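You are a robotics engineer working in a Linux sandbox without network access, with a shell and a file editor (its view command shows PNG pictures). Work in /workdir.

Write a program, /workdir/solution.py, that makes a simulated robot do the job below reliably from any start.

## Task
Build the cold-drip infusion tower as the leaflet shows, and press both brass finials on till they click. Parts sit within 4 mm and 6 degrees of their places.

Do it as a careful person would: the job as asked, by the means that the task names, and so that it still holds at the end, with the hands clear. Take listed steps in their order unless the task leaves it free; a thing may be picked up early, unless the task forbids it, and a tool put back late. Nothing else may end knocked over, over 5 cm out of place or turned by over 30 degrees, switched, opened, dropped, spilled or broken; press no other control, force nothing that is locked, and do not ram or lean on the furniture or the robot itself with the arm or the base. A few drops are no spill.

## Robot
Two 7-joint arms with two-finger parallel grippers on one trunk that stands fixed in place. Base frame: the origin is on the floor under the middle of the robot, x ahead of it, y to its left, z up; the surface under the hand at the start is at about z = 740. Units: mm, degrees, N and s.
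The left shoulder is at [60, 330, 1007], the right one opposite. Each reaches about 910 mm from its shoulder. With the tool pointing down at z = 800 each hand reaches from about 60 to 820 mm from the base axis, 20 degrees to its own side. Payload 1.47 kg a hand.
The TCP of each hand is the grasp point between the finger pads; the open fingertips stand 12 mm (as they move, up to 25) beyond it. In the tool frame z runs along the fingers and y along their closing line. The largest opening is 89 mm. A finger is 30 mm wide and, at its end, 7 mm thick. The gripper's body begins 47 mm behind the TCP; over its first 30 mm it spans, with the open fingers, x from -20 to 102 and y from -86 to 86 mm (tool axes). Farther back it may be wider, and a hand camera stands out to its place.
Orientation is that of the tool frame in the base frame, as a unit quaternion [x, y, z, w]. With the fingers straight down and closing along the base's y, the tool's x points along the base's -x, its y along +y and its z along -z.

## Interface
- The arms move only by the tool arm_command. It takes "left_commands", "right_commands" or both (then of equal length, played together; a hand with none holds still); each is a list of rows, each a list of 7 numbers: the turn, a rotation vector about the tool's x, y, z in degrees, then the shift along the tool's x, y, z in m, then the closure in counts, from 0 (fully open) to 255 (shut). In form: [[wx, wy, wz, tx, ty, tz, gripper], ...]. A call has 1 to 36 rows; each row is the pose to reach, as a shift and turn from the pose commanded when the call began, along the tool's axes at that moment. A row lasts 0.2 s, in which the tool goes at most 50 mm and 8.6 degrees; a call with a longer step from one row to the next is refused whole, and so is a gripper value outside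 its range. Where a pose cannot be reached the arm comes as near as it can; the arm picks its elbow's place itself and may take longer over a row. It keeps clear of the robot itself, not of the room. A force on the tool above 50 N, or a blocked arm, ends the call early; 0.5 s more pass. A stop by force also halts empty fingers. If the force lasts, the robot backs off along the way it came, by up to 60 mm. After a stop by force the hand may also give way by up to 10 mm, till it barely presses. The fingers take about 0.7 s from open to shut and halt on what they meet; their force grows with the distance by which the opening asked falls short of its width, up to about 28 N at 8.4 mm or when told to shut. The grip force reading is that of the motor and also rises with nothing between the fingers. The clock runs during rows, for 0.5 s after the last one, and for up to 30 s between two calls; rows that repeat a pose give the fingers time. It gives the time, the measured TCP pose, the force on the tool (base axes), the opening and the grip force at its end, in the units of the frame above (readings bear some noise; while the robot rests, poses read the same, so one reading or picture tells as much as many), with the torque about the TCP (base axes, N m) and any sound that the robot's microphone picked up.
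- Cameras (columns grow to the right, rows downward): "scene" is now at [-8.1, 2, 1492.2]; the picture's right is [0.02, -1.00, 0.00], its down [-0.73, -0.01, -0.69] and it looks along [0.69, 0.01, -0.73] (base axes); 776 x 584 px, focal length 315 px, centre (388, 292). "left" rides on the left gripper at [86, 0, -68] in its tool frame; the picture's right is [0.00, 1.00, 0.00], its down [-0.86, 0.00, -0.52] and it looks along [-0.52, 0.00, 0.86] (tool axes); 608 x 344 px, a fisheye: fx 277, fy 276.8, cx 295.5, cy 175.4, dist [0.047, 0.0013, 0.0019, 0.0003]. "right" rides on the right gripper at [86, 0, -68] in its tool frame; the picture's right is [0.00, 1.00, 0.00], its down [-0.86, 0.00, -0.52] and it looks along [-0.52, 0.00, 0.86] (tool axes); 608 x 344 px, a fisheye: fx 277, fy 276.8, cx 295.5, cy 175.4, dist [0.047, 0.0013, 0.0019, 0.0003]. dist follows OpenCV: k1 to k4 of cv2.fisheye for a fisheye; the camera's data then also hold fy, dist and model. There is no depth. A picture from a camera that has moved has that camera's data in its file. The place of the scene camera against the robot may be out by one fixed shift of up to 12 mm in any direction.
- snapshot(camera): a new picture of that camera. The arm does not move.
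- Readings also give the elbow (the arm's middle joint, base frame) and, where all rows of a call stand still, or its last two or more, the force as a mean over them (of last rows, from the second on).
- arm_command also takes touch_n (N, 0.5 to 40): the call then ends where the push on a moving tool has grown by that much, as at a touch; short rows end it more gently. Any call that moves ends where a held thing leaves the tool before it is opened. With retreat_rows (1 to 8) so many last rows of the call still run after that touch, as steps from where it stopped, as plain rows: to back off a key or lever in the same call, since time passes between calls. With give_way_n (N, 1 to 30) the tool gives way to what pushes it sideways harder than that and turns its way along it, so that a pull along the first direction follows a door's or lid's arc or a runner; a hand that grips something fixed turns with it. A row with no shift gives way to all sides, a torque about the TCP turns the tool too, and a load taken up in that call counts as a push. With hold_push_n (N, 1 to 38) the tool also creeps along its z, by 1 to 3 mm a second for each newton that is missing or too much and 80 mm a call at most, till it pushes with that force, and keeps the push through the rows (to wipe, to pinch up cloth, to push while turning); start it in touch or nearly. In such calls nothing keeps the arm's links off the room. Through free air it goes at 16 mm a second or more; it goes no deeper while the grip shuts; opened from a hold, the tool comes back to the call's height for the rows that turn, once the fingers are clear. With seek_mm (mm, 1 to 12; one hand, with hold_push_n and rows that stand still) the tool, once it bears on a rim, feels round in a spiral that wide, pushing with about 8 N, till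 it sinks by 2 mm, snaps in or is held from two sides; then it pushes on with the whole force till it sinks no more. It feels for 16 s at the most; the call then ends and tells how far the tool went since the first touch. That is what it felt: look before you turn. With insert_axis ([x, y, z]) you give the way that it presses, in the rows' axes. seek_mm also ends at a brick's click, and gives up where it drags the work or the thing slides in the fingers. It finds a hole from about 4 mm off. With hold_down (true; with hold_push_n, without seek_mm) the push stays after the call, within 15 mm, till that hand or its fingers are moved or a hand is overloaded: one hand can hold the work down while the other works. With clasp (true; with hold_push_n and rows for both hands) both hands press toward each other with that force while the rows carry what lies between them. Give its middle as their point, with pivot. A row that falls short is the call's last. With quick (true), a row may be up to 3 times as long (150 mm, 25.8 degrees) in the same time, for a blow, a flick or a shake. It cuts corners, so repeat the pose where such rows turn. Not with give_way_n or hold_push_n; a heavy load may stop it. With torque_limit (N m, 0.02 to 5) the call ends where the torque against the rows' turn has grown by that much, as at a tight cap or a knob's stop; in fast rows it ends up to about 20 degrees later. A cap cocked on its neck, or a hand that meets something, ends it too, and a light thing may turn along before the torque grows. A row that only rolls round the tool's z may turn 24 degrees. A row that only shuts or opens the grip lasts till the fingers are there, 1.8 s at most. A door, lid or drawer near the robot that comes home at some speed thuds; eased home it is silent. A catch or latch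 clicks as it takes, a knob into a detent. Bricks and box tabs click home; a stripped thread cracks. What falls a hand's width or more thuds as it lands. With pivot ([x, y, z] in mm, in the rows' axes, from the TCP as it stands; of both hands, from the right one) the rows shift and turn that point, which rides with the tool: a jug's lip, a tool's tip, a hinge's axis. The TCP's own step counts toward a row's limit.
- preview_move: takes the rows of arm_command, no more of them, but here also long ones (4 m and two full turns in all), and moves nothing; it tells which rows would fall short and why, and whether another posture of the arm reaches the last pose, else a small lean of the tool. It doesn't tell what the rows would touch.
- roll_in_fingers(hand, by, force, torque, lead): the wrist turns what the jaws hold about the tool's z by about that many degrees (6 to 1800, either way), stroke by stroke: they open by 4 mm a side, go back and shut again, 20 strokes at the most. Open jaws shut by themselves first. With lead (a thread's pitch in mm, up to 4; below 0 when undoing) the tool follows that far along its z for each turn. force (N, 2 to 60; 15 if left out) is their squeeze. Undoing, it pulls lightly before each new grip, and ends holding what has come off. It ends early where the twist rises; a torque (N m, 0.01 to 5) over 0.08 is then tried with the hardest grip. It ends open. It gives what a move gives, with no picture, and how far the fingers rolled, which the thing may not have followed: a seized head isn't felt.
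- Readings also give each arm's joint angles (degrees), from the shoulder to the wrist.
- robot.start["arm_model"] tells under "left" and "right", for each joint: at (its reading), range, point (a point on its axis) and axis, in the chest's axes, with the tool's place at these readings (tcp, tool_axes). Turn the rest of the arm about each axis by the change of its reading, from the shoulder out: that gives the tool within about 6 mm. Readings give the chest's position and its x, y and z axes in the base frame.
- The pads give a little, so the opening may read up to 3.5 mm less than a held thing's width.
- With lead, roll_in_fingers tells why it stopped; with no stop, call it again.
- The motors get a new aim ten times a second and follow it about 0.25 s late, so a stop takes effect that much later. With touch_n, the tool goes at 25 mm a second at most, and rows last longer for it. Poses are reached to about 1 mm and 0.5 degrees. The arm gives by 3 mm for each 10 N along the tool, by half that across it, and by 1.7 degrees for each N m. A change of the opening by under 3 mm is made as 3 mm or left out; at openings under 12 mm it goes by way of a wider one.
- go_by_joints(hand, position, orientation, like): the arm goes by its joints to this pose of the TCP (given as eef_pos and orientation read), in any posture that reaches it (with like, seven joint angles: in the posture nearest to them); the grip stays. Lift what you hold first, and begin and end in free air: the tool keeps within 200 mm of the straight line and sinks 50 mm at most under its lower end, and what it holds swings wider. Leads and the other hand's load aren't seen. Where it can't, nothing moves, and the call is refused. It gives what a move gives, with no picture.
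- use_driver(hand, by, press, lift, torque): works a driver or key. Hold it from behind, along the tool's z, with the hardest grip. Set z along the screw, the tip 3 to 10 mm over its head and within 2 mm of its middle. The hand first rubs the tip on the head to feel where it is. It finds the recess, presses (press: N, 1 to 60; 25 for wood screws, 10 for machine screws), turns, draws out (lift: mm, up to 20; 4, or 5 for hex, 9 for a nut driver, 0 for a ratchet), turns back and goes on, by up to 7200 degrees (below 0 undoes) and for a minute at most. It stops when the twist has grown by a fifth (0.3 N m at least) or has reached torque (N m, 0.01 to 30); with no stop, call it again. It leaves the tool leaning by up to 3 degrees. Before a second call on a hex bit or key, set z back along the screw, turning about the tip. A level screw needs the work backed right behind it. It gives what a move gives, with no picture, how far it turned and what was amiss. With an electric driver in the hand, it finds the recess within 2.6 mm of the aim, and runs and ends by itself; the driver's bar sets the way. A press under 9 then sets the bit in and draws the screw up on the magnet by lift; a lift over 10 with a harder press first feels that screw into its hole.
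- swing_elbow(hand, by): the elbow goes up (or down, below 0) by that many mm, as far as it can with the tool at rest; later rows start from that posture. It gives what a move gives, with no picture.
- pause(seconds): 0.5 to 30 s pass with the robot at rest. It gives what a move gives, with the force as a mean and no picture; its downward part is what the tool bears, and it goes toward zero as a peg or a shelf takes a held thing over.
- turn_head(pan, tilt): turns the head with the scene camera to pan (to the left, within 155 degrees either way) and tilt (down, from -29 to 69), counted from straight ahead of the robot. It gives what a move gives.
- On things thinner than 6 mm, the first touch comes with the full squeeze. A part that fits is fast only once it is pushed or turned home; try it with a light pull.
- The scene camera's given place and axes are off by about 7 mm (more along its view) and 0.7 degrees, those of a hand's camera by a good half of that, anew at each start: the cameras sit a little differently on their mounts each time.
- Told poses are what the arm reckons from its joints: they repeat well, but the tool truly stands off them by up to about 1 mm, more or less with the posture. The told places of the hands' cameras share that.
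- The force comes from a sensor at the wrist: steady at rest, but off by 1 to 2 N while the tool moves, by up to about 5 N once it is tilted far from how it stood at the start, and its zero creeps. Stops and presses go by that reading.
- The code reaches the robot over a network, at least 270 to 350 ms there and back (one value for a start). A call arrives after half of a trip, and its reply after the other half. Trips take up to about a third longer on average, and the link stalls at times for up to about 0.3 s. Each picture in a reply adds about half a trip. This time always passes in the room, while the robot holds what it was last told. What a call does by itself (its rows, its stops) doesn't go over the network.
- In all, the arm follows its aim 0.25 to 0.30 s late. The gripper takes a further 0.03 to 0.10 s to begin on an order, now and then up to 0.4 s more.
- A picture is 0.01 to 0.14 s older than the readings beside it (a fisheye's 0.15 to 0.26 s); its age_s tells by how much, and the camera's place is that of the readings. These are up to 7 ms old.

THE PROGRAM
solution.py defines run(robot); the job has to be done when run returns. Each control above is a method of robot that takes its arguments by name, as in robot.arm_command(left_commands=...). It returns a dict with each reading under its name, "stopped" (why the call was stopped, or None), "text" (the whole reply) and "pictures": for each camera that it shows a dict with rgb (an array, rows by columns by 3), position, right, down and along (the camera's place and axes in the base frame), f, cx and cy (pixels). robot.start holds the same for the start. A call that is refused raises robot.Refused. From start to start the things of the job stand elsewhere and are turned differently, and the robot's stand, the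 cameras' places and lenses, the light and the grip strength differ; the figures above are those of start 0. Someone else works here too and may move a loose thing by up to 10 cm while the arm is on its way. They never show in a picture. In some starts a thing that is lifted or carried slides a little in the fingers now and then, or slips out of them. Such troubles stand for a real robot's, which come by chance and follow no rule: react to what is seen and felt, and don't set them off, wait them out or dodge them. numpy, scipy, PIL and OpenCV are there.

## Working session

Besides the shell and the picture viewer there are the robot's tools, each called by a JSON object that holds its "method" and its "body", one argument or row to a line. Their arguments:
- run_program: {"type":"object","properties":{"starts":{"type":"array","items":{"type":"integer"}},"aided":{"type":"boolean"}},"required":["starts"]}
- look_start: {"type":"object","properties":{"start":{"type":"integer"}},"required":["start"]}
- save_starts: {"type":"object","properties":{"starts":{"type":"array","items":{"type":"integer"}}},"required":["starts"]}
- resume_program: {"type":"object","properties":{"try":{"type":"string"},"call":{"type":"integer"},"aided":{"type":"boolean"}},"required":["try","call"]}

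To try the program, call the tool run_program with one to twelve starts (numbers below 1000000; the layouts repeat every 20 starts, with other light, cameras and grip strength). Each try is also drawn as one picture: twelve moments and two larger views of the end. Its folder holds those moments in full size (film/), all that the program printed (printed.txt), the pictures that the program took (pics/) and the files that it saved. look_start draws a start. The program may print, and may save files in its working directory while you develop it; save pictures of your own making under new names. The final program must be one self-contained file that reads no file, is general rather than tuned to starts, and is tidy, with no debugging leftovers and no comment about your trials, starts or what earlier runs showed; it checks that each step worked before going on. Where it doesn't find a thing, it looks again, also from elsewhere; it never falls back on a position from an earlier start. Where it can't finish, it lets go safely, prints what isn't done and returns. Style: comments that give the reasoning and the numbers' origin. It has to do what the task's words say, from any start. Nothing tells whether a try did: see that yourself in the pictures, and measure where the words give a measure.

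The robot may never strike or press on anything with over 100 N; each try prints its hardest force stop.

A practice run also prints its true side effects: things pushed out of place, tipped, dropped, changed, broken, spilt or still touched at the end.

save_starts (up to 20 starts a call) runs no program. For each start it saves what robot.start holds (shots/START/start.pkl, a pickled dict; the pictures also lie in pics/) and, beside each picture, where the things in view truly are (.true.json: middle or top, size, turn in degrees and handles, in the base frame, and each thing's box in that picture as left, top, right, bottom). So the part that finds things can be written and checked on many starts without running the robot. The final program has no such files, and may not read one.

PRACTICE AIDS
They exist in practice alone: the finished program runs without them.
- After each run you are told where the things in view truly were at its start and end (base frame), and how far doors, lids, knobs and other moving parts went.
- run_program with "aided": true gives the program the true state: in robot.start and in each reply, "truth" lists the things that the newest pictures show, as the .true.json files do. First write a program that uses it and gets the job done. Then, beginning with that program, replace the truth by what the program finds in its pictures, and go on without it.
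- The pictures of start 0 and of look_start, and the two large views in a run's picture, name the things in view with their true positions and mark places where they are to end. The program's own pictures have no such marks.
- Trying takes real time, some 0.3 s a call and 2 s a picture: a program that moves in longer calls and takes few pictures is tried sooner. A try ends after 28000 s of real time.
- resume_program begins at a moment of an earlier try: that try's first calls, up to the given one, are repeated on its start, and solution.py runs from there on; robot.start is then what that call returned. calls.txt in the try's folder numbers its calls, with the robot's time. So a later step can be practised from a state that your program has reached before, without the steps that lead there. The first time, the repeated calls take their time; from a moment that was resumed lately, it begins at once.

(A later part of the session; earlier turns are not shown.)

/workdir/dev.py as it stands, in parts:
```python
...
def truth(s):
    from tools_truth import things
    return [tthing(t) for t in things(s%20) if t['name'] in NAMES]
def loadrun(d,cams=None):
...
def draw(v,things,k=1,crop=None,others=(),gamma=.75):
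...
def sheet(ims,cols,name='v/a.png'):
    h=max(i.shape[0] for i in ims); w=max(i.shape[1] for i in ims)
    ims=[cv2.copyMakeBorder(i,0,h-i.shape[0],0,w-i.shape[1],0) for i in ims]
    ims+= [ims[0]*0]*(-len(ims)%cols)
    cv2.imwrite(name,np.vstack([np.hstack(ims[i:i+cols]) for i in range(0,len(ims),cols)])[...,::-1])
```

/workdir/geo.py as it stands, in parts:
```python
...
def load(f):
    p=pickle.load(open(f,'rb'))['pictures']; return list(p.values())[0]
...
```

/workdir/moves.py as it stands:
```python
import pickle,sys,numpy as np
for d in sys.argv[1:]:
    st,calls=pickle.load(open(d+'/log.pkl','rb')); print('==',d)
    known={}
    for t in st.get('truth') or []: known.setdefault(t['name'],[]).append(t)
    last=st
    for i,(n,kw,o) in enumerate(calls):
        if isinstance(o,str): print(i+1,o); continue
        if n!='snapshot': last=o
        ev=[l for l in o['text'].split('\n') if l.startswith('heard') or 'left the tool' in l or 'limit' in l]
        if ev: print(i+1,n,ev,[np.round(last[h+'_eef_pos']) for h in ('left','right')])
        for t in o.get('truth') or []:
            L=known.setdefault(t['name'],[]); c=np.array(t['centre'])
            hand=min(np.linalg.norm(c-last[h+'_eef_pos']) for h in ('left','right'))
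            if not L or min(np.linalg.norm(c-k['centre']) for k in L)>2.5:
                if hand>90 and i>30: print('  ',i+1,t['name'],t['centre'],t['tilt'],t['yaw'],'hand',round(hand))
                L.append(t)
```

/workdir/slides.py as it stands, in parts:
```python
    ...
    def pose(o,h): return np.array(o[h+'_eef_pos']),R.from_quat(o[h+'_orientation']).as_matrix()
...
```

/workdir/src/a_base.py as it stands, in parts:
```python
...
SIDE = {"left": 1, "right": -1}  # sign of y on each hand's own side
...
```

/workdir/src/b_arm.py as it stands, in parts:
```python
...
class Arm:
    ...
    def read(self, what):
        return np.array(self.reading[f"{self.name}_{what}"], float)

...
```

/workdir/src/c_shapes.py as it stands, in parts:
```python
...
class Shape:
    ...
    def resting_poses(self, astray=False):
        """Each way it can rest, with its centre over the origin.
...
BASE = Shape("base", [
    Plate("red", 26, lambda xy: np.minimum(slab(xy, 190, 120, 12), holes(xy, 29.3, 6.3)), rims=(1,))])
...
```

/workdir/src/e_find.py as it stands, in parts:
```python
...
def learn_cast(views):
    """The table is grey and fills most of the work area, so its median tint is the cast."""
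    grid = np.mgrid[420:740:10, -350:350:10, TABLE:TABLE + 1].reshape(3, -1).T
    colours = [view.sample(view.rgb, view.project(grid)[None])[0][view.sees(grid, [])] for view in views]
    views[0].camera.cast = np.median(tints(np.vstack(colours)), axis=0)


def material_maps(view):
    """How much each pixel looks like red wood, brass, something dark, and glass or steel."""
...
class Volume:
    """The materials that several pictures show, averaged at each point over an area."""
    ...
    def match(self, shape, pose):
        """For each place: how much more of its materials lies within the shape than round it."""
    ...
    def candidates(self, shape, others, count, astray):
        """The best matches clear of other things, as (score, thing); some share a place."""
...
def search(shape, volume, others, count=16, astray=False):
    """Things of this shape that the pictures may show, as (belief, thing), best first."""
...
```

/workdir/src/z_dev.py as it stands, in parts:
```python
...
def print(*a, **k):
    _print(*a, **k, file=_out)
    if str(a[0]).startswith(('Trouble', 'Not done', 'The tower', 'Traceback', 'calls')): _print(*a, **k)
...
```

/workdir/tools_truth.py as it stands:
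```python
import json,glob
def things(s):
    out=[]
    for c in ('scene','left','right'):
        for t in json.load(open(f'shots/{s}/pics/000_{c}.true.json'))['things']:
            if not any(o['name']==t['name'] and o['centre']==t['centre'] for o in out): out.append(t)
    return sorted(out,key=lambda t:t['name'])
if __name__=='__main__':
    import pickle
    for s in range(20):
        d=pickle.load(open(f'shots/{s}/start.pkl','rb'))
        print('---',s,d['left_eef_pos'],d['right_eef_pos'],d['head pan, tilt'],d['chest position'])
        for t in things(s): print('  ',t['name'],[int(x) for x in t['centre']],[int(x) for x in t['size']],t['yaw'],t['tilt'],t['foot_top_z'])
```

{"method": "resume_program", "body": {
  "try": "020_start49",
  "call": 171,
  "aided": true
}}

```text
start 49: the program ran to its end; ended at 895 s after 213 calls; force stops 0; side effects: none; picture: runs/021_start49/film.png
truly, at the start (base frame, mm): tower base middle [487.0, -15.0, 753.0], turned 147.0 degrees; long post middle [601.0, 280.0, 832.0], turned -96.0 degrees; short post middle [591.0, 180.0, 801.0], turned -96.0 degrees; ring shelf middle [406.0, 205.0, 746.0], turned -42.0 degrees; long post middle [596.0, 230.0, 832.0], turned -96.0 degrees; short post middle [585.0, 130.0, 801.0], turned -96.0 degrees; ring shelf middle [394.0, 402.0, 746.0], turned 155.0 degrees; infusion chamber middle [600.0, -232.0, 808.0], turned -100.0 degrees; steel filter middle [383.0, -319.0, 783.0], turned 91.0 degrees; drip reservoir middle [708.0, -304.0, 784.0], turned 27.0 degrees; wooden lid middle [460.0, -220.0, 753.0], turned -18.0 degrees; catch flask middle [459.0, -444.0, 773.0], turned -115.0 degrees; brass finial middle [296.0, 2.0, 751.0], turned -131.0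 degrees; brass finial middle [288.0, -173.0, 751.0], turned 51.0 degrees; post holder middle [593.0, 205.0, 753.0], turned -96.0 degrees; glassware holder middle [592.0, -276.0, 757.0], turned -100.0 degrees
truly, at the end (base frame, mm): tower base middle [487.0, -15.0, 753.0], turned 147.0 degrees; long post middle [541.0, -50.0, 832.0], turned -144.0 degrees; short post middle [434.0, 19.0, 947.0], turned -54.0 degrees; ring shelf middle [487.0, -15.0, 894.0], turned -33.0 degrees; long post middle [433.0, 20.0, 832.0], turned -54.0 degrees; short post middle [541.0, -50.0, 947.0], turned -156.0 degrees; ring shelf middle [487.0, -15.0, 978.0], turned 147.0 degrees; infusion chamber middle [487.0, -16.0, 876.0], turned -77.0 degrees; steel filter middle [486.0, -16.0, 889.0], turned 134.0 degrees; drip reservoir middle [487.0, -14.0, 981.0], turned 54.0 degrees; wooden lid middle [487.0, -14.0, 1032.0], turned 54.0 degrees; catch flask middle [487.0, -14.0, 790.0], turned -57.0 degrees; brass finial middle [434.0, 19.0, 1001.0], turned 55.0 degrees; brass finial middle [541.0, -50.0, 1001.0], turned 164.0 degrees; anise extract bottle middle [358.0, -550.0, 784.0], turned -96.0 degrees; peach concentrate bottle middle [448.0, -550.0, 784.0], turned -87.0 degrees
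Trouble: the finial is not on its pin.
Trouble: the finial is not on its pin.
Trouble: no grasp brings the finial to its place.
The tower is built.
calls 213 cpu 152
```

```bash
cd /workdir && cut -c1-170 runs/021_start49/dev.txt | grep -v "tower \|survey" | head -100; python3 slides.py runs/021_start49; python3 moves.py runs/021_start49
```

```text
PICK finial right 130.0 [ 0. 90.] [ 45.   2.  10. 141.   1.  37. -85.] call 0
   look 0.84 moved [-0.9  0.1 -0.1] False err[-1.  -0.8  0.2] lean 88.6/89
   near 0.74 moved [-0.5  0.2  0.5] err[-1.5 -0.6  0.6] lean 88.8/89 False
   grip 22.7 [-0.1  0.2 -0.1 -0.7  0.3 -0.3]
PLACE 64.0 180 [ 70.  23.  10. 108. -79. 109. 133.] call 8
    route right 2 short 0 ends [25. 25.]
   held 0.46 [ 0.1 -0.  -0.2 -6.  -0.4  6.9] before err[-1.7  2.   0.6] lean 0.2/19 after err[ 4.3 -1.4 -5.4] lean 0.1/19
   base 0.68 err[-0.6 -0.1 -0. ] lean 0.0/0 dyaw 0.5
   on ring shelf 0.75 err[ 0.6 -0.  -0. ] lean 0.0/0 dyaw 0.2
   over (0, 0) [ 0.1 -1.2  0.1] 
   down -1.7 True [-0.2 -0.1  1.5] 22.7 []
   set 0.55 [ 3.4  0.8  0.  -1.9  1.3 -0.8] err[ 6.  -3.6 -4.3] lean 3.5/22
PRESS right 15.0 [45  0] [34.  7. 10. 90. -1. 84. -1.] call 16
    route right 2 short 0 ends [25. 25.]
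   base 0.75 err[-1.8  0.3 -0. ] lean 0.0/0 dyaw 0.7
   on ring shelf 0.76 err[-1.1 -0.2 -0. ] lean 0.0/0 dyaw 0.2
   finial 0.2 err[ 1.2 -3.8 -3.2] lean 0.0/22
Trouble: the finial is not on its pin.
    route left 2 short 0 ends [25.  15.7]
   base 0.62 err[-0.7 -0.1  0. ] lean 0.0/0 dyaw 0.2
PRESS right 15.0 [45  0] [34.  6. 10. 90. -1. 83. -1.] call 52
   base 0.75 err[-1.4  0.2  0. ] lean 0.0/0 dyaw 0.6
   on ring shelf 0.78 err[-0.5 -0.7  0. ] lean 0.0/0 dyaw 0.1
   finial 0.26 err[ 4.7 -0.4 -3.9] lean 0.0/22
Trouble: the finial is not on its pin.
   base 0.61 err[-1.1 -0.3 -0. ] lean 0.0/0 dyaw 0.2
PICK finial right 213.0 [ 0. 80.] [ 18. -20.  10. 161.  17.  43.  51.] call 84
   look 0.86 moved [0.1 1.6 0.1] False err[-0.6  1.5  0.2] lean 88.9/89
   near 0.82 moved [ 0.1 -0.5  0.4] err[-0.5  0.9  0.6] lean 89.0/89 False
   grip 22.7 [ 0.   0.  -0.  -0.1 -0.  -0.2]
PLACE 95.0 180 [ 68.  19.  10. 107. -72. 103. 130.] call 91
    route right 2 short 0 ends [25.   3.8]
   held 0.6 [-0.   0.  -0.  -0.2 -0.4  1.3] before err[-1.2  0.7 -0.8] lean 0.1/1 after err[ 0.   0.4 -1.2] lean 0.1/1
   base 0.5 err[-1. -0. -0.] lean 0.0/0 dyaw 0.2
   on ring shelf 0.8 err[ 0.3 -0.3  0. ] lean 0.0/0 dyaw 0.3
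   over (0, 0) [ 0.3 -0.2  0.4] 
   down -0.4 True [-0.7 -0.3  1.2] 22.7 []
   set 0.66 [ 0.1 -0.1 -0.   0.7 -0.   1. ] err[-0.   1.6  1.5] lean 0.2/0
PRESS left 152.0 [345  15] [ 31.  -8.  10. 110.  -6.  64.  28.] call 99
    route right 2 short 0 ends [25. 25.]
   base 0.58 err[-0.1  0.1 -0. ] lean 0.0/0 dyaw 0.4
   on ring shelf 0.79 err[ 0.6 -1.1  0. ] lean 0.0/0 dyaw 0.2
   finial 0.48 err[-0.1 -0.6  0.4] lean 0.0/0
   push 0.6 [0. 0. 0.] []
   push 4.9 [ 0.3 -0.5  0. ] []
   push 9.7 [ 0.2 -0.4 -0.2] []
   push 14.8 [ 0.5 -0.1 -0.3] []
   push 19.8 [ 0.  -1.  -0.4] []
   push 23.2 [ 0.   0.  -1.4] ['heard: snap']
PICK finial right 196.0 [300  10] [-40.  21.  10. 115. -14.  36.  40.] call 113
   look 0.39 moved [-94.9   2.2   7.9] True err[ 157.  -463.2   13.4] lean 34.7/89 (old)
SPOT inf None
PICK finial left inf [6. 0.] [ 72. 100.  10.  38.  64. 108. 140.] call 117
Trouble: no grasp brings the finial to its place.
   base 0.64 err[-0.7  0.  -0. ] lean 0.0/0 dyaw 0.3
PICK finial left 253.0 [ 0. 80.] [ 44.  20.  10. 115. -16.  50. -58.] call 149
    route left 2 short 0 ends [25. 25.]
   look 0.63 moved [0.7 0.3 0.2] False err[0.2 0.2 0.5] lean 89.9/90
   near 0.65 moved [-1.4 -0.5  1.1] err[-1.2 -0.2  1.6] lean 90.8/90 False
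   grip 21.6 [ 0.1  0.9 -0.1 -1.1 -1.   0.2]
PLACE 88.0 90 [   4.   45.   10.   69.   66.  103. -117.] call 158
    route left 3 short 0 ends [19.3 25. ]
   held 0.68 [-0.   0.  -0.  -0.3  1.1 -0.3] before err[2.3 2.1 0.7] lean 0.1/1 after err[1.6 3.  0.4] lean 0.1/1
   base 0.59 err[ 1.5  1.3 -0. ] lean 0.0/0 dyaw 1.8
   on ring shelf 0.71 err[0.7 2.  0. ] lean 0.0/0 dyaw 0.1
   over (0, 0) [-0.6  0.3  0. ] 
   down -0.0 True [-0.9  0.   2.6] 21.6 []
   set 0.79 [-0.7  0.3  0.  -0.6 -0.4 -0.1] err[1.  2.1 0.4] lean 0.8/0
PRESS right 16.0 [30  0] [22. 17. 10. 76. -3. 87.  2.] call 167
   base 0.65 err[-1.2 -0.8 -0. ] lean 0.0/0 dyaw 0.6
   on ring shelf 0.7 err[-1.  -0.1  0. ] lean 0.0/0 dyaw -0.0
   finial 0.81 err[-0.9 -0.6  0.6] lean 0.0/0
   push 0.4 [0. 0. 0.] []
   push 5.3 [ 0.8  0.5 -0.3] []
   push 10.0 [ 0.5  0.  -0.4] []
   push 15.2 [ 0.2 -0.2 -0.6] []
   push 18.9 [ 0.4  0.3 -1.4] ['heard: snap']
PICK drip reservoir right 43.0 [0 0] [-5. 40. 10. 75. -7. 65.  6.] call 179
    route right 2 short 0 ends [25. 25.]
   look 0.68 moved [-0.1  0.8  0. ] False err[-1.6  1.2  0.8] lean 0.4/0
   near 0.63 moved [ 0.4 -0.2  0. ] err[-1.1  1.   0.8] lean 0.4/0 False
   grip 52.1 [-0.3 -0.1 -0.1  0.2  0.1 -0.6]
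PLACE 26.0 240 [28.  5. 10. 92. -1. 84. 11.] call 187
    route right 2 short 0 ends [25. 21.]
   held 0.59 [-0.4  0.1  0.   0.4 -0.5 -0.2] before err[-1.5 -0.1  0.5] lean 0.2/1 after err[-1.2  0.4  0.6] lean 0.2/1
   base 0.65 err[-1.3 -0.7 -0. ] lean 0.0/0 dyaw 0.5
   on ring shelf 0.76 err[-0.7  0.3  0. ] lean 0.0/0 dyaw 0.2
   over (0, 0) [0.9 0.2 0.4] 
   down 0.7 True [-0.7 -1.   1.4] 51.6 []
   set 0.61 [ 0.1  0.1  0.1  0.4 -0.9  1.3] err[-0.6  0.4  1.7] lean 0.2/0
PICK wooden lid left 70.0 [255   0] [ 48.  51.  10.  63.  -8.  67. -47.] call 195
    route left 2 short 0 ends [25. 25.]
   look 0.7 moved [ 0.3 -1.   0. ] False err[-0.3 -0.8  0.7] lean 0.4/0
   near 0.56 moved [-0.5  1.   0. ] err[-0.8  0.1  0.7] lean 0.7/0 False
   grip 18.9 [-0.2  0.4  0.1  0.1 -0.9 -0.7]
PLACE 37.0 285 [30.  8. 10. 87. -1. 84.  7.] call 204
    route left 2 short 0 ends [ 1.1 20.8]
   held 0.53 [-0.3  1.1  0.   0.   1.8 -1.2] before err[1.7 0.4 0.5] lean 0.2/1 after err[ 0.9 -1.2  1.8] lean 1.3/1
   base 0.39 err[-0.3 -0.1 -0. ] lean 0.0/0 dyaw 0.7
   on drip reservoir 0.61 err[ 0.6 -1.3  0.4] lean 0.4/0
runs/021_start49
   11 snap brass finial grasp 7 tool [0.1 1.1 1.9] world [ 1.  -2.   0.1] tilt 89->19 w 22.7->22.7 z 1043
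== runs/021_start49
   95 long post [544.0, -51.0, 833.0] 3 -144.0 hand 242
   95 ring shelf [493.0, -18.0, 895.0] 1 -33.0 hand 156
   95 long post [437.0, 18.0, 833.0] 3 -53.0 hand 191
   95 short post [553.0, -56.0, 949.0] 7 -156.0 hand 176
   95 ring shelf [503.0, -23.0, 981.0] 2 147.0 hand 108
   95 infusion chamber [493.0, -19.0, 877.0] 1 -76.0 hand 171
   95 steel filter [493.0, -19.0, 890.0] 1 134.0 hand 160
   96 ring shelf [495.0, -16.0, 895.0] 2 -33.0 hand 145
   96 ring shelf [504.0, -20.0, 981.0] 0 146.0 hand 103
97 arm_command ['heard: thud'] [array([ 310.,  330., 1140.]), array([ 418.,   30., 1008.])]
   97 brass finial [386.0, -53.0, 755.0] 129 125.0 hand 268
   98 brass finial [394.0, -46.0, 751.0] 90 147.0 hand 289
111 arm_command ['heard: snap'] [array([ 441.,   16., 1045.]), array([ 310., -330., 1139.])]
   116 extracts sign [589.0, -595.0, 766.0] 0 -90.0 hand 94
177 arm_command ['heard: snap'] [array([ 310.,  330., 1140.]), array([ 541.,  -50., 1042.])]
```

```bash
cd /workdir && echo == 45; awk '/PRESS/{f=1} f' runs/020_start45/dev.txt | grep -v "tower \|push" | cut -c1-170 | head -75; echo == 44; grep -B6 -A22 Trouble runs/020_start44/dev.txt | grep -v "tower " | cut -c1-170; echo == 47;  grep -B16 -A20 Trouble runs/020_start47/dev.txt | grep -v "tower " | cut -c1-170
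```

```text
== 45
PRESS right 16.0 [45  0] [33. 18. 10. 75. -3. 87. -2.] call 202
    route right 3 short 0 ends [25. 25.]
   base 0.63 err[ 1.2 -0.2  0. ] lean 0.0/0 dyaw 0.5
   on ring shelf 0.68 err[ 1.7 -1.2  0. ] lean 0.0/0 dyaw 0.3
   finial 0.71 err[ 1.6 -0.2  0.7] lean 0.0/0
SPOT 512.8822420556071 [[ -0.8  -0.6   0. ]
 [452.6 310.6 750.8]]
PICK finial right 381.0 [180. -50.] [   5.   18.   10.  128.   75.   25. -116.] call 216
    route right 2 short 0 ends [25.  13.3]
   look 0.76 moved [ 1.3 -0.6 -0.1] False err[ 1.7 -0.1  0.1] lean 87.7/89
   near 0.69 moved [-0.2 -0.2  0.7] err[ 1.5 -0.3  0.8] lean 86.3/89 False
   grip 22.8 [ 0.   1.2 -0.3  0.3 -0.3 -0.4]
PLACE 43.0 0 [ 51.  40.  10.  98. -80.  17.  89.] call 224
    route right 4 short 25.4 ends [25. 25.]
Trouble: the right arm has no clear way.
PLACE 44.0 345 [  1.  23.  10. 120.  61.  39. -96.] call 224
   held 0.73 [ 0.   0.  -0.   0.7  1.2 -0.6] before err[0.1 0.8 0.6] lean 86.4/89 after err[1.4 0.4 1.2] lean 86.4/89
   over (0, 0) [ 0.6 -0.3 -0. ] 
   down 1.5 True [-0.2 -0.3 -0.1] 22.8 []
    route left 2 short 0 ends [25.  13.5]
   base 0.73 err[ 0.   0.1 -0. ] lean 0.0/0 dyaw 0.3
  survey wooden lid [0.49, 0.21, 0.2] [True] err[ 0.9 -0.1  0.7] lean 0.1/0
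  survey finial [0.31, 0.31, 0.3] [True] err[1.1 0.7 0.2] lean 88.8/89
  survey drip reservoir [0.26, 0.07, 0.06] [True] err[-0.6 -0.9  0.8] lean 0.3/0
SPOT 325.3987025522406 [[  0.8   0.6   0. ]
 [387.4 289.4 750.8]]
PICK finial left 210.0 [ -0. 130.] [  11.   49.   10.   77.   37.   66. -117.] call 263
   look 0.72 moved [-0.6  0.8 -0. ] False err[0.5 1.4 0.2] lean 87.7/89
   near 0.72 moved [-0.6  0.1 -0. ] err[-0.2  1.5  0.2] lean 87.9/89 False
   grip 22.8 [ 0.7  0.1 -0.6 -0.6 -0.1 -0.9]
PLACE 40.0 30 [ 28.   5.  10. 148. -56.  62. 110.] call 271
    route left 3 short 10.6 ends [25. 25.]
Trouble: the left arm has no clear way.
PLACE 61.0 0 [  11.   48.   10.   79.   39.   65. -118.] call 271
   held 0.81 [ 0.1  0.  -0.1 -2.1  0.8 -1. ] before err[-1.  -0.8  1.6] lean 87.9/89 after err[-0.8  1.5  0.9] lean 87.9/89
   over (0, 0) [ 0.2  1.4 -1. ] 
   down -0.6 True [0.3 1.1 0.5] 22.8 []
   base 0.66 err[-0.1  0.3  0. ] lean 0.0/0 dyaw 0.4
  survey wooden lid [0.51, 0.2, 0.19] [True] err[0.8 0.1 0.7] lean 0.1/0
  survey finial [0.35, 0.35, 0.34] [True] err[0.2 0.1 0.2] lean 89.0/89
  survey drip reservoir [0.21, 0.06, 0.06] [True] err[-0.9 -0.4  0.7] lean 0.1/0
SPOT inf None
PICK finial left inf [-0. 30.] [ 57.  85.  10.  38. -60. 108. -60.] call 308
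Trouble: no grasp brings the finial to its place.
   base 0.67 err[-0.2  0.  -0. ] lean 0.0/0 dyaw 0.3
  survey wooden lid [0.45, 0.22, 0.22] [True] err[ 0.9 -0.5  0.7] lean 0.2/0
  survey finial [0.27, 0.26, 0.26] [] err[-0.  -0.2  0.2] lean 88.6/89
  survey drip reservoir [0.2, 0.08, 0.05] [True] err[-0.3 -1.4  0.8] lean 0.1/0
SPOT inf None
PICK finial left inf [-0. 30.] [ 57.  85.  10.  38. -60. 108. -60.] call 338
Trouble: no grasp brings the finial to its place.
    route left 2 short 0 ends [25.  20.8]
   base 0.71 err[0.  0.3 0. ] lean 0.0/0 dyaw 0.3
  survey wooden lid [0.5, 0.22, 0.2] [True] err[1.  0.2 0.6] lean 0.1/0
  survey finial [0.36, 0.36, 0.35] [True] err[0.3 0.3 0.2] lean 88.7/89
  survey drip reservoir [0.27, 0.09, 0.06] [True] err[-0.7 -0.9  0.8] lean 0.3/0
PICK finial left 284.0 [ -0. 120.] [  15.   46.   10.   79.   27.   62. -110.] call 369
   look 0.69 moved [-0.5  0.8  0.1] False err[-0.2  1.1  0.3] lean 89.1/89
   near 0.82 moved [-0.3  0.2 -0.1] err[-0.5  1.3  0.2] lean 88.5/89 False
   grip 22.8 [-0.1 -0.5  0.  -0.3 -0.7 -0.5]
PLACE 113.0 300 [  67.   48.   10.   92. -107.  126.  132.] call 377
    route left 3 short 38.9 ends [25. 25.]
Trouble: the left arm has no clear way.
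PLACE 53.0 0 [  15.   46.   10.   80.   27.   61. -110.] call 377
   held 0.8 [ 0.1  0.  -0.2  0.6  1.  -0.4] before err[ 0.6  1.5 -0.1] lean 88.5/89 after err[-0.5  1.7  0.6] lean 88.5/89
   over (0, 0) [-0.1  0.2 -0.4] 
   down 0.7 True [0.  0.5 1. ] 22.8 []
   base 0.66 err[-0.4  0.4 -0. ] lean 0.0/0 dyaw 0.3
  survey wooden lid [0.51, 0.21, 0.21] [True] err[ 0.4 -0.6  0.7] lean 0.2/0
  survey finial [0.33, 0.32, 0.31] [True] err[1.  0.9 0.2] lean 89.2/89
  survey drip reservoir [0.21, 0.08, 0.06] [True] err[-1.3 -1.2  0.8] lean 0.1/0
SPOT 592.686402203084 [[ -0.8  -0.6   0. ]
 [412.6 210.6 750.8]]
PICK finial left 460.0 [  0. 145.] [   7.   61.   10.   64.   45.   80. -124.] call 414
   look 0.67 moved [-0.9  0.4 -0.3] False err[ 0.   1.2 -0.1] lean 88.1/89
== 44
   down 1.1 True [ 0.3 -0.3  0.4] 51.6 []
   set 0.62 [ 0.6  0.6 -0.1 -0.5  1.4  0.3] err[ 0.6 -2.2  0.3] lean 0.8/0
PICK steel filter left 115.0 [225  30] [ 43.  48.  10.  64.  24.  68. -94.] call 109
   look 0.93 moved [0.8 2.  0. ] False err[ 1.3 -0.   0. ] lean 0.1/0
   near 0.69 moved [-0.3  0.3  0. ] err[1.  0.3 0. ] lean 0.1/0 False
   grip 0.0 [ 0.2 -0.3  0.1  0.1 -0.7 -2. ]
Trouble: the fingers did not close on the steel filter.
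   base 0.71 err[ 0.3 -0.8 -0. ] lean 0.0/0 dyaw 0.5
  survey ring shelf [0.74, 0.09, 0.08] [True] err[ 0.3 -0.6  0. ] lean 0.0/0 dyaw 0.6
  survey short post [0.48, 0.48, 0.12] [True] err[ 0.7 -0.2  0.5] lean 0.1/0
  survey short post [0.48, 0.12, 0.11] [True] err[ 1.1 -0.3  0.5] lean 0.2/0
  survey wooden lid [0.58, 0.22, 0.21] [True] err[ 1.1 -1.9  0.6] lean 0.1/0
  survey finial [0.42, 0.42, 0.42] [True] err[ 0.5 -0.9 -0.1] lean 88.6/89
  survey finial [0.4, 0.39, 0.38] [True] err[ 0.9 -2.   0.1] lean 89.1/89
  survey steel filter [0.49, 0.08, 0.07] [True] err[ 0.4 -1.9  0. ] lean 0.3/0
  survey drip reservoir [0.24, 0.09, 0.08] [True] err[ 1.7 -1.4  0.8] lean 0.1/0
PICK steel filter right 116.0 [270  10] [  5. -18.  10. 146.  -8.  55. 109.] call 150
   look 0.63 moved [-1.5  1.1 -0. ] False err[-1.1 -0.8  0. ] lean 1.4/0
   near 0.63 moved [0.  0.1 0. ] err[-1.1 -0.6  0. ] lean 1.1/0 False
   grip 13.9 [-0.2 -0.4 -0.2 -0.   0.4  0. ]
PLACE 77.0 105 [30. 24. 10. 75. -5. 72.  4.] call 157
    route right 2 short 0 ends [25.  21.3]
   held 0.64 [ 0.4  0.6  0.1 -0.7  1.8 -1.2] before err[ 1.   0.4 -0.6] lean 0.3/2 after err[ 1.5 -1.1  0.5] lean 0.9/2
   base 0.72 err[ 0.8 -1.7 -0. ] lean 0.0/0 dyaw 0.2
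== 47
PICK finial left 121.0 [ 0. 65.] [ 46.  28.  10. 108. -42.  37. -93.] call 208
   look 0.89 moved [-1.6 -0.3 -0.1] False err[-1.6 -0.6  0.2] lean 88.5/89
   near 0.85 moved [ 1.   0.  -0.5] err[-0.6 -0.6 -0.3] lean 88.5/89 False
   grip 22.8 [ 0.1  0.1  0.2  0.6  0.7 -1.3]
PLACE 52.0 105 [  7.  42.  10.  66.  64.  60. -97.] call 216
    route left 2 short 0 ends [25.  24.8]
   held 0.8 [-0.  -0.  -0.  -0.8  0.2  0.6] before err[ 0.2 -0.   1.9] lean 0.3/1 after err[ 0.  -0.2  1. ] lean 0.3/1
   base 0.71 err[ 0.1 -0.3  0. ] lean 0.0/0 dyaw 0.3
   on ring shelf 0.86 err[-0.6 -1.1 -0. ] lean 0.0/0 dyaw -0.8
   over (0, 0) [-0.2 -0.6 -0.2] 
   down 0.2 True [-0.9  0.5  0.8] 22.8 []
   set 0.85 [-1.   0.5  0.  -1.2 -1.3  0.5] err[ 0.3 -0.7  1. ] lean 1.1/0
PRESS right 46.0 [30 30] [15. 35. 10. 60. -2. 55. -8.] call 224
   base 0.71 err[-0.8  0.   0. ] lean 0.0/0 dyaw -0.5
   on ring shelf 0.61 err[-2.8 -1.2 -0. ] lean 0.0/0 dyaw -1.7
   finial 0.0 err[-3.2 -2.6  0.5] lean 0.0/0
Trouble: the finial is not on its pin.
    route left 2 short 0 ends [25.   9.7]
   base 0.68 err[-1.  -0.7  0. ] lean 0.0/0 dyaw -0.1
  survey wooden lid [0.58, 0.21, 0.2] [True] err[-1.5 -0.3  0.7] lean 0.2/0
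  survey drip reservoir [0.17, 0.06, 0.06] [True] err[-0.5 -1.7 -0.2] lean 0.2/0
PRESS right 46.0 [30 30] [15. 34. 10. 62. -2. 55. -8.] call 260
   base 0.7 err[-1.8 -0.1  0. ] lean 0.0/0 dyaw -0.4
   on ring shelf 0.71 err[-2.9 -1.  -0. ] lean 0.0/0 dyaw -0.5
   finial 0.55 err[-2.1 -1.9  0.5] lean 0.0/0
   push 0.4 [0. 0. 0.] []
```

View /workdir/runs/020_start48/pics/003_left.png

```text
The path /workdir/runs/020_start48/pics/003_left.png does not exist. Please provide a valid path.
```

```bash
cd /workdir && ls runs/020_start48/pics | head -30; cat > t14.py <<'E'
exec(open('dev.py').read())
V,cams=loadrun('runs/020_start48')
own={h:[v for v in V[:14] if v.hand==h] for h in SIDE}
for o in own.values(): learn_cast(o)
print({h:c.cast for h,c in cams.items()})
vol=Volume(V[:14])
for b,t in search(BASE,vol,[],3): print(b,t.centre,t.note)
ims=[]
for v in (V[0],V[3],V[7],V[10]):
    ims+=[v.picture['rgb'],(material_maps(v)[...,:3]*255).astype('u1')]
sheet(ims,2)
E
python3 t14.py
```

```text
000_left.json
000_left.png
000_right.json
000_right.png
000_scene.json
000_scene.png
004_left.json
004_left.png
006_left.json
006_left.png
008_left.json
008_left.png
011_left.json
011_left.png
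014_left.json
014_left.png
016_left.json
016_left.png
018_left.json
018_left.png
022_right.json
022_right.png
025_right.json
025_right.png
027_right.json
027_right.png
030_right.json
030_right.png
032_right.json
032_right.png
{'left': array([0.02, 0.05], dtype=float32), 'right': array([0.02, 0.05], dtype=float32)}
0.14075472231532932 [ 561.08 -585.44  753.  ] (np.float32(0.39624992), np.float64(0.22360337905011152))
0.10594902782670176 [493.53  32.35 753.  ] (np.float32(0.5038202), np.float64(0.14926541439530935))
0.06376672713446381 [ 443.35 -585.44  753.  ] (np.float32(0.41740054), np.float64(0.09870010955146699))
```

View /workdir/v/a.png

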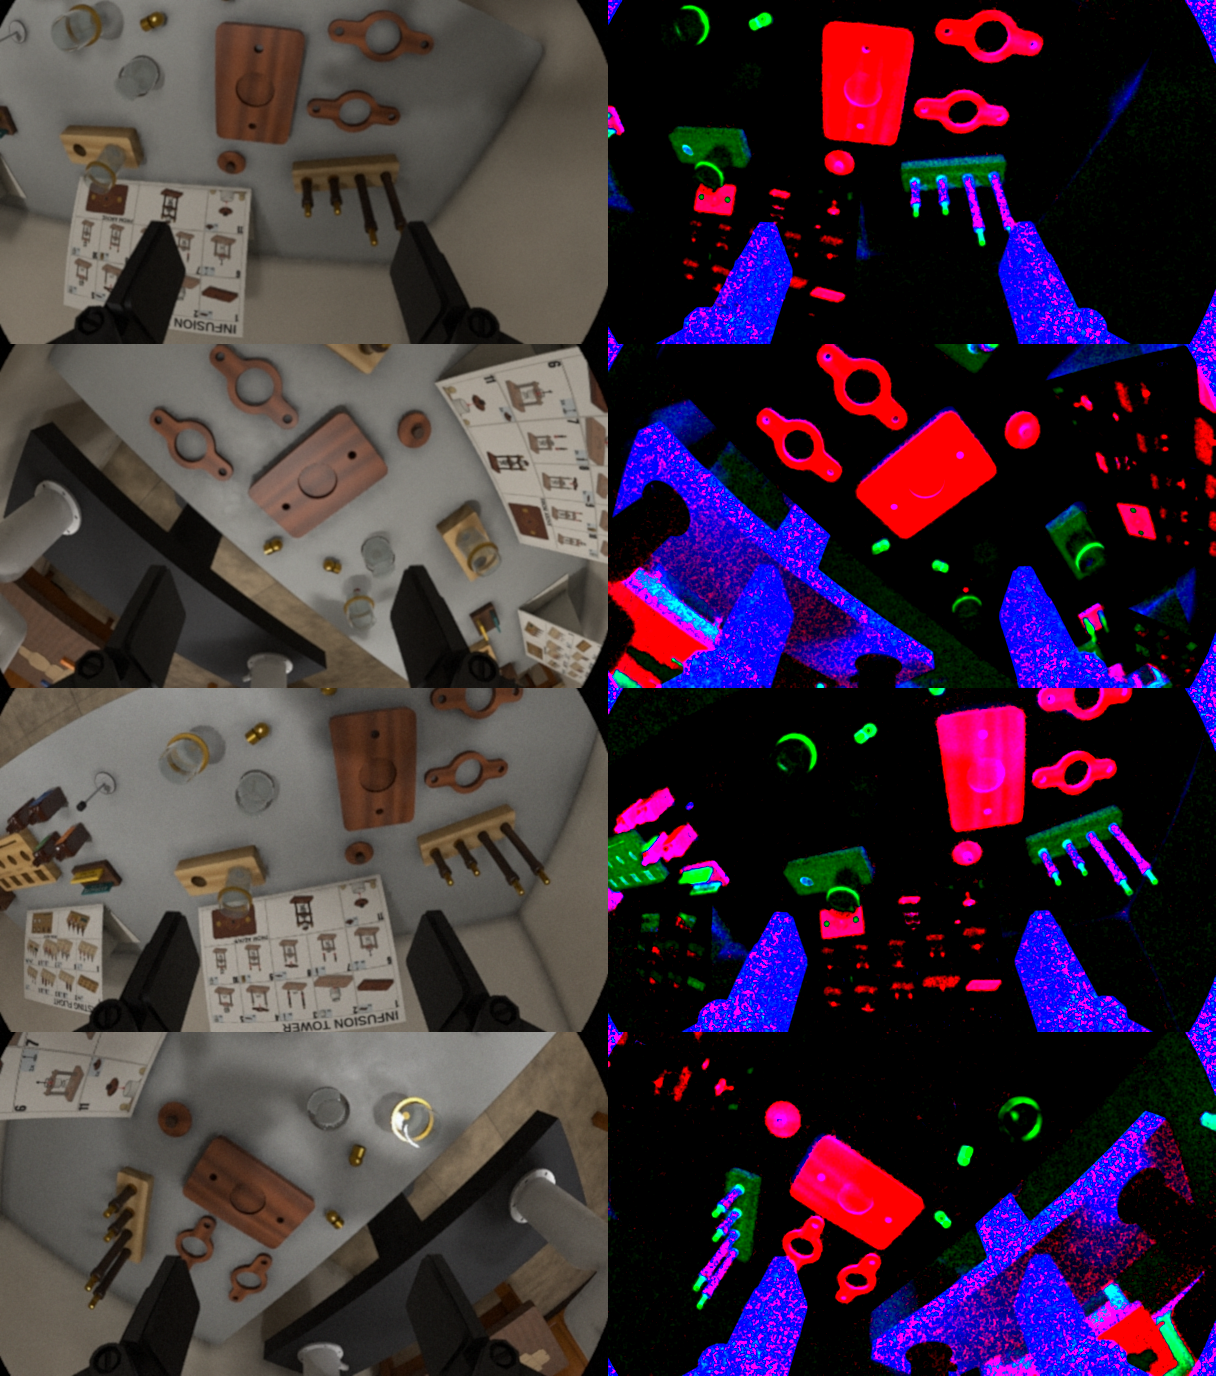

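```bash
cd /workdir && cat > t14.py <<'E'
exec(open('dev.py').read())
V,cams=loadrun('runs/020_start48')
own={h:[v for v in V[:14] if v.hand==h] for h in SIDE}
for o in own.values(): learn_cast(o)
vol=Volume(V[:14])
for sc,t in vol.candidates(BASE,[],3,False): print(sc,t.centre,np.degrees(np.arctan2(t.pose[1,0],t.pose[0,0])))
i,j=int((496-200)/4),int((31+640)/4)
print([round(float(vol.match(BASE,p)[i-3:i+4,j-3:j+4].max()),2) for p in BASE.resting_poses()])
T=[t for t in truth(8) if t.shape is BASE][0]
sheet([draw(v,[T],2) for v in (V[0],V[3],V[7],V[10])],2)
E
python3 t14.py
```

```text
0.5038202 [496.  32. 753.] 10.0
0.41740054 [ 448. -580.  753.] 0.0
0.39624992 [ 560. -580.  753.] 0.0
[0.49, 0.5, 0.42, 0.36, 0.34, 0.32, 0.27, 0.21, 0.16, 0.15, 0.16, 0.21, 0.25, 0.29, 0.34, 0.37, 0.41, 0.47]
```

```bash
cd /workdir && python3 - <<'E'
from tools_truth import things
for n in range(20):
    T=things(n)
    print(n,[(t['name'][:5],t['tilt'],[int(c) for c in t['centre']]) for t in T if t['name'] in('drip reservoir',) or (t['tilt']>10 and 'finial' not in t['name'])])
E
awk '/PRESS/{f++} f>1' runs/020_start40/dev.txt | grep -v "tower \|push" | cut -c1-170 | head -30; grep "survey drip" runs/020_start4*/dev.txt | sort -u -t: -k1,1 | cut -c1-150
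```

```text
0 [('drip ', 0, [706, -7, 784])]
1 [('drip ', 0, [778, -306, 785])]
2 [('drip ', 0, [728, -337, 784])]
3 [('drip ', 0, [855, -89, 784])]
4 [('drip ', 0, [812, -166, 784])]
5 [('drip ', 0, [342, -252, 784])]
6 [('drip ', 0, [769, 75, 784])]
7 [('drip ', 0, [807, -402, 785])]
8 [('drip ', 0, [405, -222, 785])]
9 [('drip ', 0, [708, -304, 784])]
10 [('drip ', 0, [668, -264, 785])]
11 [('drip ', 0, [676, -324, 784])]
12 [('drip ', 0, [277, -384, 785])]
13 [('drip ', 0, [760, 14, 784])]
14 [('drip ', 0, [488, -175, 784])]
15 [('drip ', 77, [563, -482, 769])]
16 [('drip ', 0, [560, -97, 784])]
17 [('drip ', 0, [517, -68, 785])]
18 [('drip ', 0, [615, -412, 784])]
19 [('drip ', 0, [424, -193, 784])]
PRESS right 16.0 [30  0] [16. 17. 10. 77. -3. 87. -4.] call 234
   base 0.77 err[0.9 0.  0. ] lean 0.0/0 dyaw -0.3
   on ring shelf 0.77 err[ 0.6 -0.2 -0. ] lean 0.0/0 dyaw -0.4
   finial 0.8 err[ 1.3 -0.6  0.7] lean 0.0/0
PICK drip reservoir left 75.0 [270  20] [ 15.  52.  10.  59.  12.  63. -74.] call 245
   look 0.67 moved [-33.8 -43.7   1.5] False err[-0.8 -1.8  2.3] lean 176.7/180
SPOT inf None
PICK drip reservoir left inf [-17. 120.] [ 37. 100.  10.  38.  93. 115. 140.] call 249
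Trouble: no grasp brings the drip reservoir to its place.
    route left 2 short 0 ends [25.  13.4]
   base 0.77 err[ 0.1 -0.1  0. ] lean 0.0/0 dyaw -0.2
  survey wooden lid [0.55, 0.24, 0.21] [True] err[ 1.  -0.3  0.6] lean 0.1/0
  survey drip reservoir [0.13, 0.08, 0.08] [] err[ 0.2 -0.2  0.9] lean 179.8/180
SPOT inf None
PICK drip reservoir left inf [-144.  120.] [  29.   38.   10.  107. -129.   35.  -37.] call 282
Trouble: no grasp brings the drip reservoir to its place.
   base 0.71 err[ 0.  -0.1 -0. ] lean 0.0/0 dyaw -0.3
  survey wooden lid [0.57, 0.24, 0.19] [True] err[ 0.8 -1.2  0.7] lean 0.2/0
  survey drip reservoir [0.15, 0.1, 0.09] [True] err[-0.  -0.5  0.9] lean 179.6/180
SPOT inf None
PICK drip reservoir left inf [160. 120.] [ 46.  61.  10.  67. -75.  74. -56.] call 312
Trouble: no grasp brings the drip reservoir to its place.
   base 0.75 err[ 0.3 -0.2 -0. ] lean 0.0/0 dyaw -0.2
  survey wooden lid [0.5, 0.25, 0.23] [True] err[ 0.4 -1.   0.7] lean 0.1/0
  survey drip reservoir [0.15, 0.09, 0.08] [] err[ 0.3 -0.4  0.8] lean 179.7/180
SPOT inf None
PICK drip reservoir left inf [-168.  120.] [ 41.  49.  10.  89. -89.  59. -51.] call 342
Trouble: no grasp brings the drip reservoir to its place.
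    route left 2 short 0 ends [25.  16.7]
   base 0.75 err[ 0. -0.  0.] lean 0.0/0 dyaw -0.2
runs/020_start40/dev.txt:  survey drip reservoir [0.24, 0.09, 0.07] [True] err[-0.  -0.1  0.7] lean 0.0/0
runs/020_start41/dev.txt:  survey drip reservoir [0.2, 0.09, 0.07] [True] err[ 2.6 -0.6 -0.2] lean 0.4/0
runs/020_start42/dev.txt:  survey drip reservoir [0.19, 0.08, 0.07] [True] err[-0.4 -0.4  0.8] lean 0.2/0
runs/020_start43/dev.txt:  survey drip reservoir [0.2, 0.09, 0.07] [True] err[0.5 0.5 0.7] lean 0.3/0
runs/020_start44/dev.txt:  survey drip reservoir [0.23, 0.08, 0.07] [True] err[ 1.2 -1.6  0.7] lean 0.1/0
runs/020_start45/dev.txt:  survey drip reservoir [0.31, 0.06, 0.06] [True] err[-0.7 -0.7  0.8] lean 0.1/0
runs/020_start46/dev.txt:  survey drip reservoir [0.21, 0.07, 0.07] [True] err[1.4 0.1 0.7] lean 0.3/0
runs/020_start47/dev.txt:  survey drip reservoir [0.22, 0.07, 0.07] [True] err[-0.1 -1.7 -0.2] lean 0.3/0
runs/020_start49/dev.txt:  survey drip reservoir [0.11, 0.07, 0.06] [] err[-1.9  0.4  0.9] lean 2.7/0
```

```bash
cd /workdir && python3 - <<'E'
import pickle,numpy as np
st,calls=pickle.load(open('runs/020_start40/log.pkl','rb')); prev=None
for i,(n,kw,o) in enumerate(calls[:256]):
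    if isinstance(o,str): continue
    for t in o.get('truth') or []:
        if t['name']=='drip reservoir' and (i>225 or (t['centre'],t['tilt'])!=prev):
            prev=(t['centre'],t['tilt']); print(i+1,n,t['centre'],t['tilt'],t['yaw'],t.get('foot_top_z'),o.get('clock'), o.get('left_eef_pos'))
E
ls runs/020_start40/film | head -20
```

```text
1 go_by_joints [706.0, -7.0, 784.0] 0 -15.0 [740.0, 829.0] 3.5 [461.6, 285.2, 1006.7]
227 go_by_joints [706.0, -7.0, 784.0] 0 -15.0 [740.0, 829.0] 539.3 [527.1, 69.8, 1225.1]
228 go_by_joints [706.0, -7.0, 784.0] 0 -15.0 [740.0, 829.0] 542.6 [590.9, -60.4, 1046.8]
229 snapshot [706.0, -7.0, 784.0] 0 -15.0 [740.0, 829.0] None None
230 arm_command [706.0, -7.0, 784.0] 0 -15.0 [740.0, 829.0] 545.3 [576.7, -85.7, 1028.6]
231 arm_command [706.0, -7.0, 784.0] 0 -15.0 [740.0, 829.0] 549.0 [576.1, -86.7, 1017.5]
232 arm_command [706.0, -7.0, 784.0] 0 -15.0 [740.0, 829.0] 550.6 [576.1, -86.7, 1017.5]
233 arm_command [706.0, -7.0, 784.0] 0 -15.0 [740.0, 829.0] 552.8 [601.3, -35.6, 1037.7]
234 snapshot [706.0, -7.0, 784.0] 0 -15.0 [740.0, 829.0] None None
235 go_by_joints [706.0, -7.0, 784.0] 0 -15.0 [740.0, 829.0] 556.9 [309.7, 330.6, 1140.2]
236 go_by_joints [706.0, -7.0, 784.0] 0 -15.0 [740.0, 829.0] 559.6 [309.7, 330.3, 1140.2]
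237 snapshot [706.0, -7.0, 784.0] 0 -15.0 [740.0, 829.0] None None
238 arm_command [706.0, -7.0, 784.0] 0 -15.0 [740.0, 829.0] 562.3 [309.7, 330.2, 1140.2]
239 arm_command [706.0, -7.0, 784.0] 0 -15.0 [740.0, 829.0] 564.2 [309.7, 330.2, 1140.2]
240 arm_command [706.0, -7.0, 784.0] 0 -15.0 [740.0, 829.0] 566.9 [309.7, 330.2, 1140.2]
241 arm_command [706.0, -7.0, 784.0] 0 -15.0 [740.0, 829.0] 568.4 [309.6, 330.2, 1140.3]
242 arm_command [706.0, -7.0, 784.0] 0 -15.0 [740.0, 829.0] 570.0 [309.5, 330.2, 1140.3]
243 arm_command [706.0, -7.0, 784.0] 0 -15.0 [740.0, 829.0] 571.4 [309.4, 330.2, 1140.3]
244 arm_command [706.0, -7.0, 784.0] 0 -15.0 [740.0, 829.0] 573.2 [309.7, 330.2, 1140.2]
245 arm_command [706.0, -7.0, 784.0] 0 -15.0 [740.0, 829.0] 575.1 [309.7, 330.2, 1140.2]
246 go_by_joints [706.0, -7.0, 784.0] 0 -15.0 [740.0, 829.0] 578.4 [309.7, 330.1, 1140.2]
247 arm_command [706.0, -7.0, 784.0] 0 -15.0 [740.0, 829.0] 580.4 [309.7, 330.2, 1140.2]
248 go_by_joints [673.0, -49.0, 784.0] 180 -64.0 [740.0, 829.0] 583.8 [706.1, 16.7, 877.6]
249 snapshot [673.0, -49.0, 784.0] 180 -64.0 [740.0, 829.0] None None
250 go_by_joints [673.0, -49.0, 784.0] 180 -64.0 [740.0, 829.0] 617.6 [309.4, 330.2, 1140.3]
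251 arm_command [673.0, -49.0, 784.0] 180 -64.0 [740.0, 829.0] 619.4 [309.5, 330.1, 1140.4]
252 arm_command [673.0, -49.0, 784.0] 180 -64.0 [740.0, 829.0] 621.4 [309.5, 330.1, 1140.4]
253 go_by_joints [673.0, -49.0, 784.0] 180 -64.0 [740.0, 829.0] 624.6 [339.2, 232.2, 1331.0]
254 go_by_joints [673.0, -49.0, 784.0] 180 -64.0 [740.0, 829.0] 627.4 [366.5, 100.8, 1099.4]
255 snapshot [673.0, -49.0, 784.0] 180 -64.0 [740.0, 829.0] None None
256 go_by_joints [673.0, -49.0, 784.0] 180 -64.0 [740.0, 829.0] 629.3 [367.2, 20.3, 1099.1]
00_0s.png
01_24s.png
02_92s.png
03_126s.png
04_161s.png
05_211s.png
06_302s.png
07_394s.png
08_493s.png
09_618s.png
10_865s.png
11_1012s.png
```

```bash
cd /workdir && python3 - <<'E'
import pickle
s=pickle.load(open('shots/0/start.pkl','rb'))
for h in ('left','right'):
    m=s['arm_model'][h]; print(m['range']); print(m['point']); print(m['axis'])
E
timeout 560 python3 t9.py 5 10 12 16 18
```

```text
[[-175.0, 175.0], [-116.0, 118.0], [-175.0, 175.0], [-3.0, 181.0], [-175.0, 175.0], [-95.0, 178.0], [-175.0, 175.0]]
[[60.0, 330.0, 0.0], [60.0, 330.0, 0.0], [-56.1, 379.4, 264.4], [-10.5, 366.2, 286.9], [324.4, 260.6, 283.4], [324.4, 260.6, 283.4], [396.6, 237.0, 186.4]]
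[[0.0, 0.0, -1.0], [0.3919, 0.92, 0.0], [0.3962, -0.1688, -0.9025], [0.2999, 0.9528, -0.0465], [-0.925, 0.3024, 0.2301], [0.3107, 0.9505, 0.0002], [0.0, -0.0002, 1.0]]
[[-175.0, 175.0], [-116.0, 118.0], [-175.0, 175.0], [-3.0, 181.0], [-175.0, 175.0], [-95.0, 178.0], [-175.0, 175.0]]
[[60.0, -330.0, 0.0], [60.0, -330.0, 0.0], [32.6, -354.4, 290.7], [78.3, -329.4, 297.1], [380.1, -161.1, 234.4], [380.1, -161.1, 234.4], [446.4, -123.4, 137.6]]
[[0.0, 0.0, 1.0], [-0.6649, 0.7469, 0.0], [-0.0934, -0.0832, 0.9921], [-0.4825, 0.8755, 0.028], [0.8007, 0.4538, -0.3912], [-0.4922, 0.8705, 0.0022], [0.0011, 0.0032, -1.0]]
SPOT 365.1428207866701 [[  0.77   0.64   0.02]
 [507.37 289.4  750.81]]
5 73 r83/0 l38/0 l31/0 r43/0 r57/0 l103/0 r32/0 l31/0 l66/0 r121/90 r378/-45 [spot 365 53s] r60/0 r72/0
SPOT 315.0803267940149 [[  0.17  -0.98   0.02]
 [617.14 316.24 750.81]]
10 29 r84/0 l38/0 l31/0 l55/0 l58/0 r103/0 l36/0 l31/0 r182/30 l237/110 linf/30 [spot 315 13s] r42/0 r78/0
SPOT 342.31755755533214 [[  -0.17    0.98    0.02]
 [ 622.86 -316.24  750.81]]
12 49 r83/0 l37/0 l31/0 r55/0 r58/0 l131/10 r32/0 l31/0 r122/15 r288/115 linf/30 [spot 342 33s] r84/-15 l131/20
SPOT 301.47699808483185 [[  0.17  -0.98   0.02]
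 [617.14 316.24 750.81]]
SPOT 327.14992159743565 [[  0.17  -0.98   0.02]
 [417.14 316.24 750.81]]
16 60 r103/0 l38/0 l31/0 l51/0 r57/0 l103/0 r35/0 l31/0 r118/15 linf/30 [spot 301 14s] linf/30 [spot 327 30s] r42/0 r61/0
SPOT inf None
18 63 r84/0 l38/0 l41/10 r46/0 r57/0 l132/10 l37/0 l51/20 l116/15 r157/90 linf/30 [spot inf 46s] r41/0 r55/0
```

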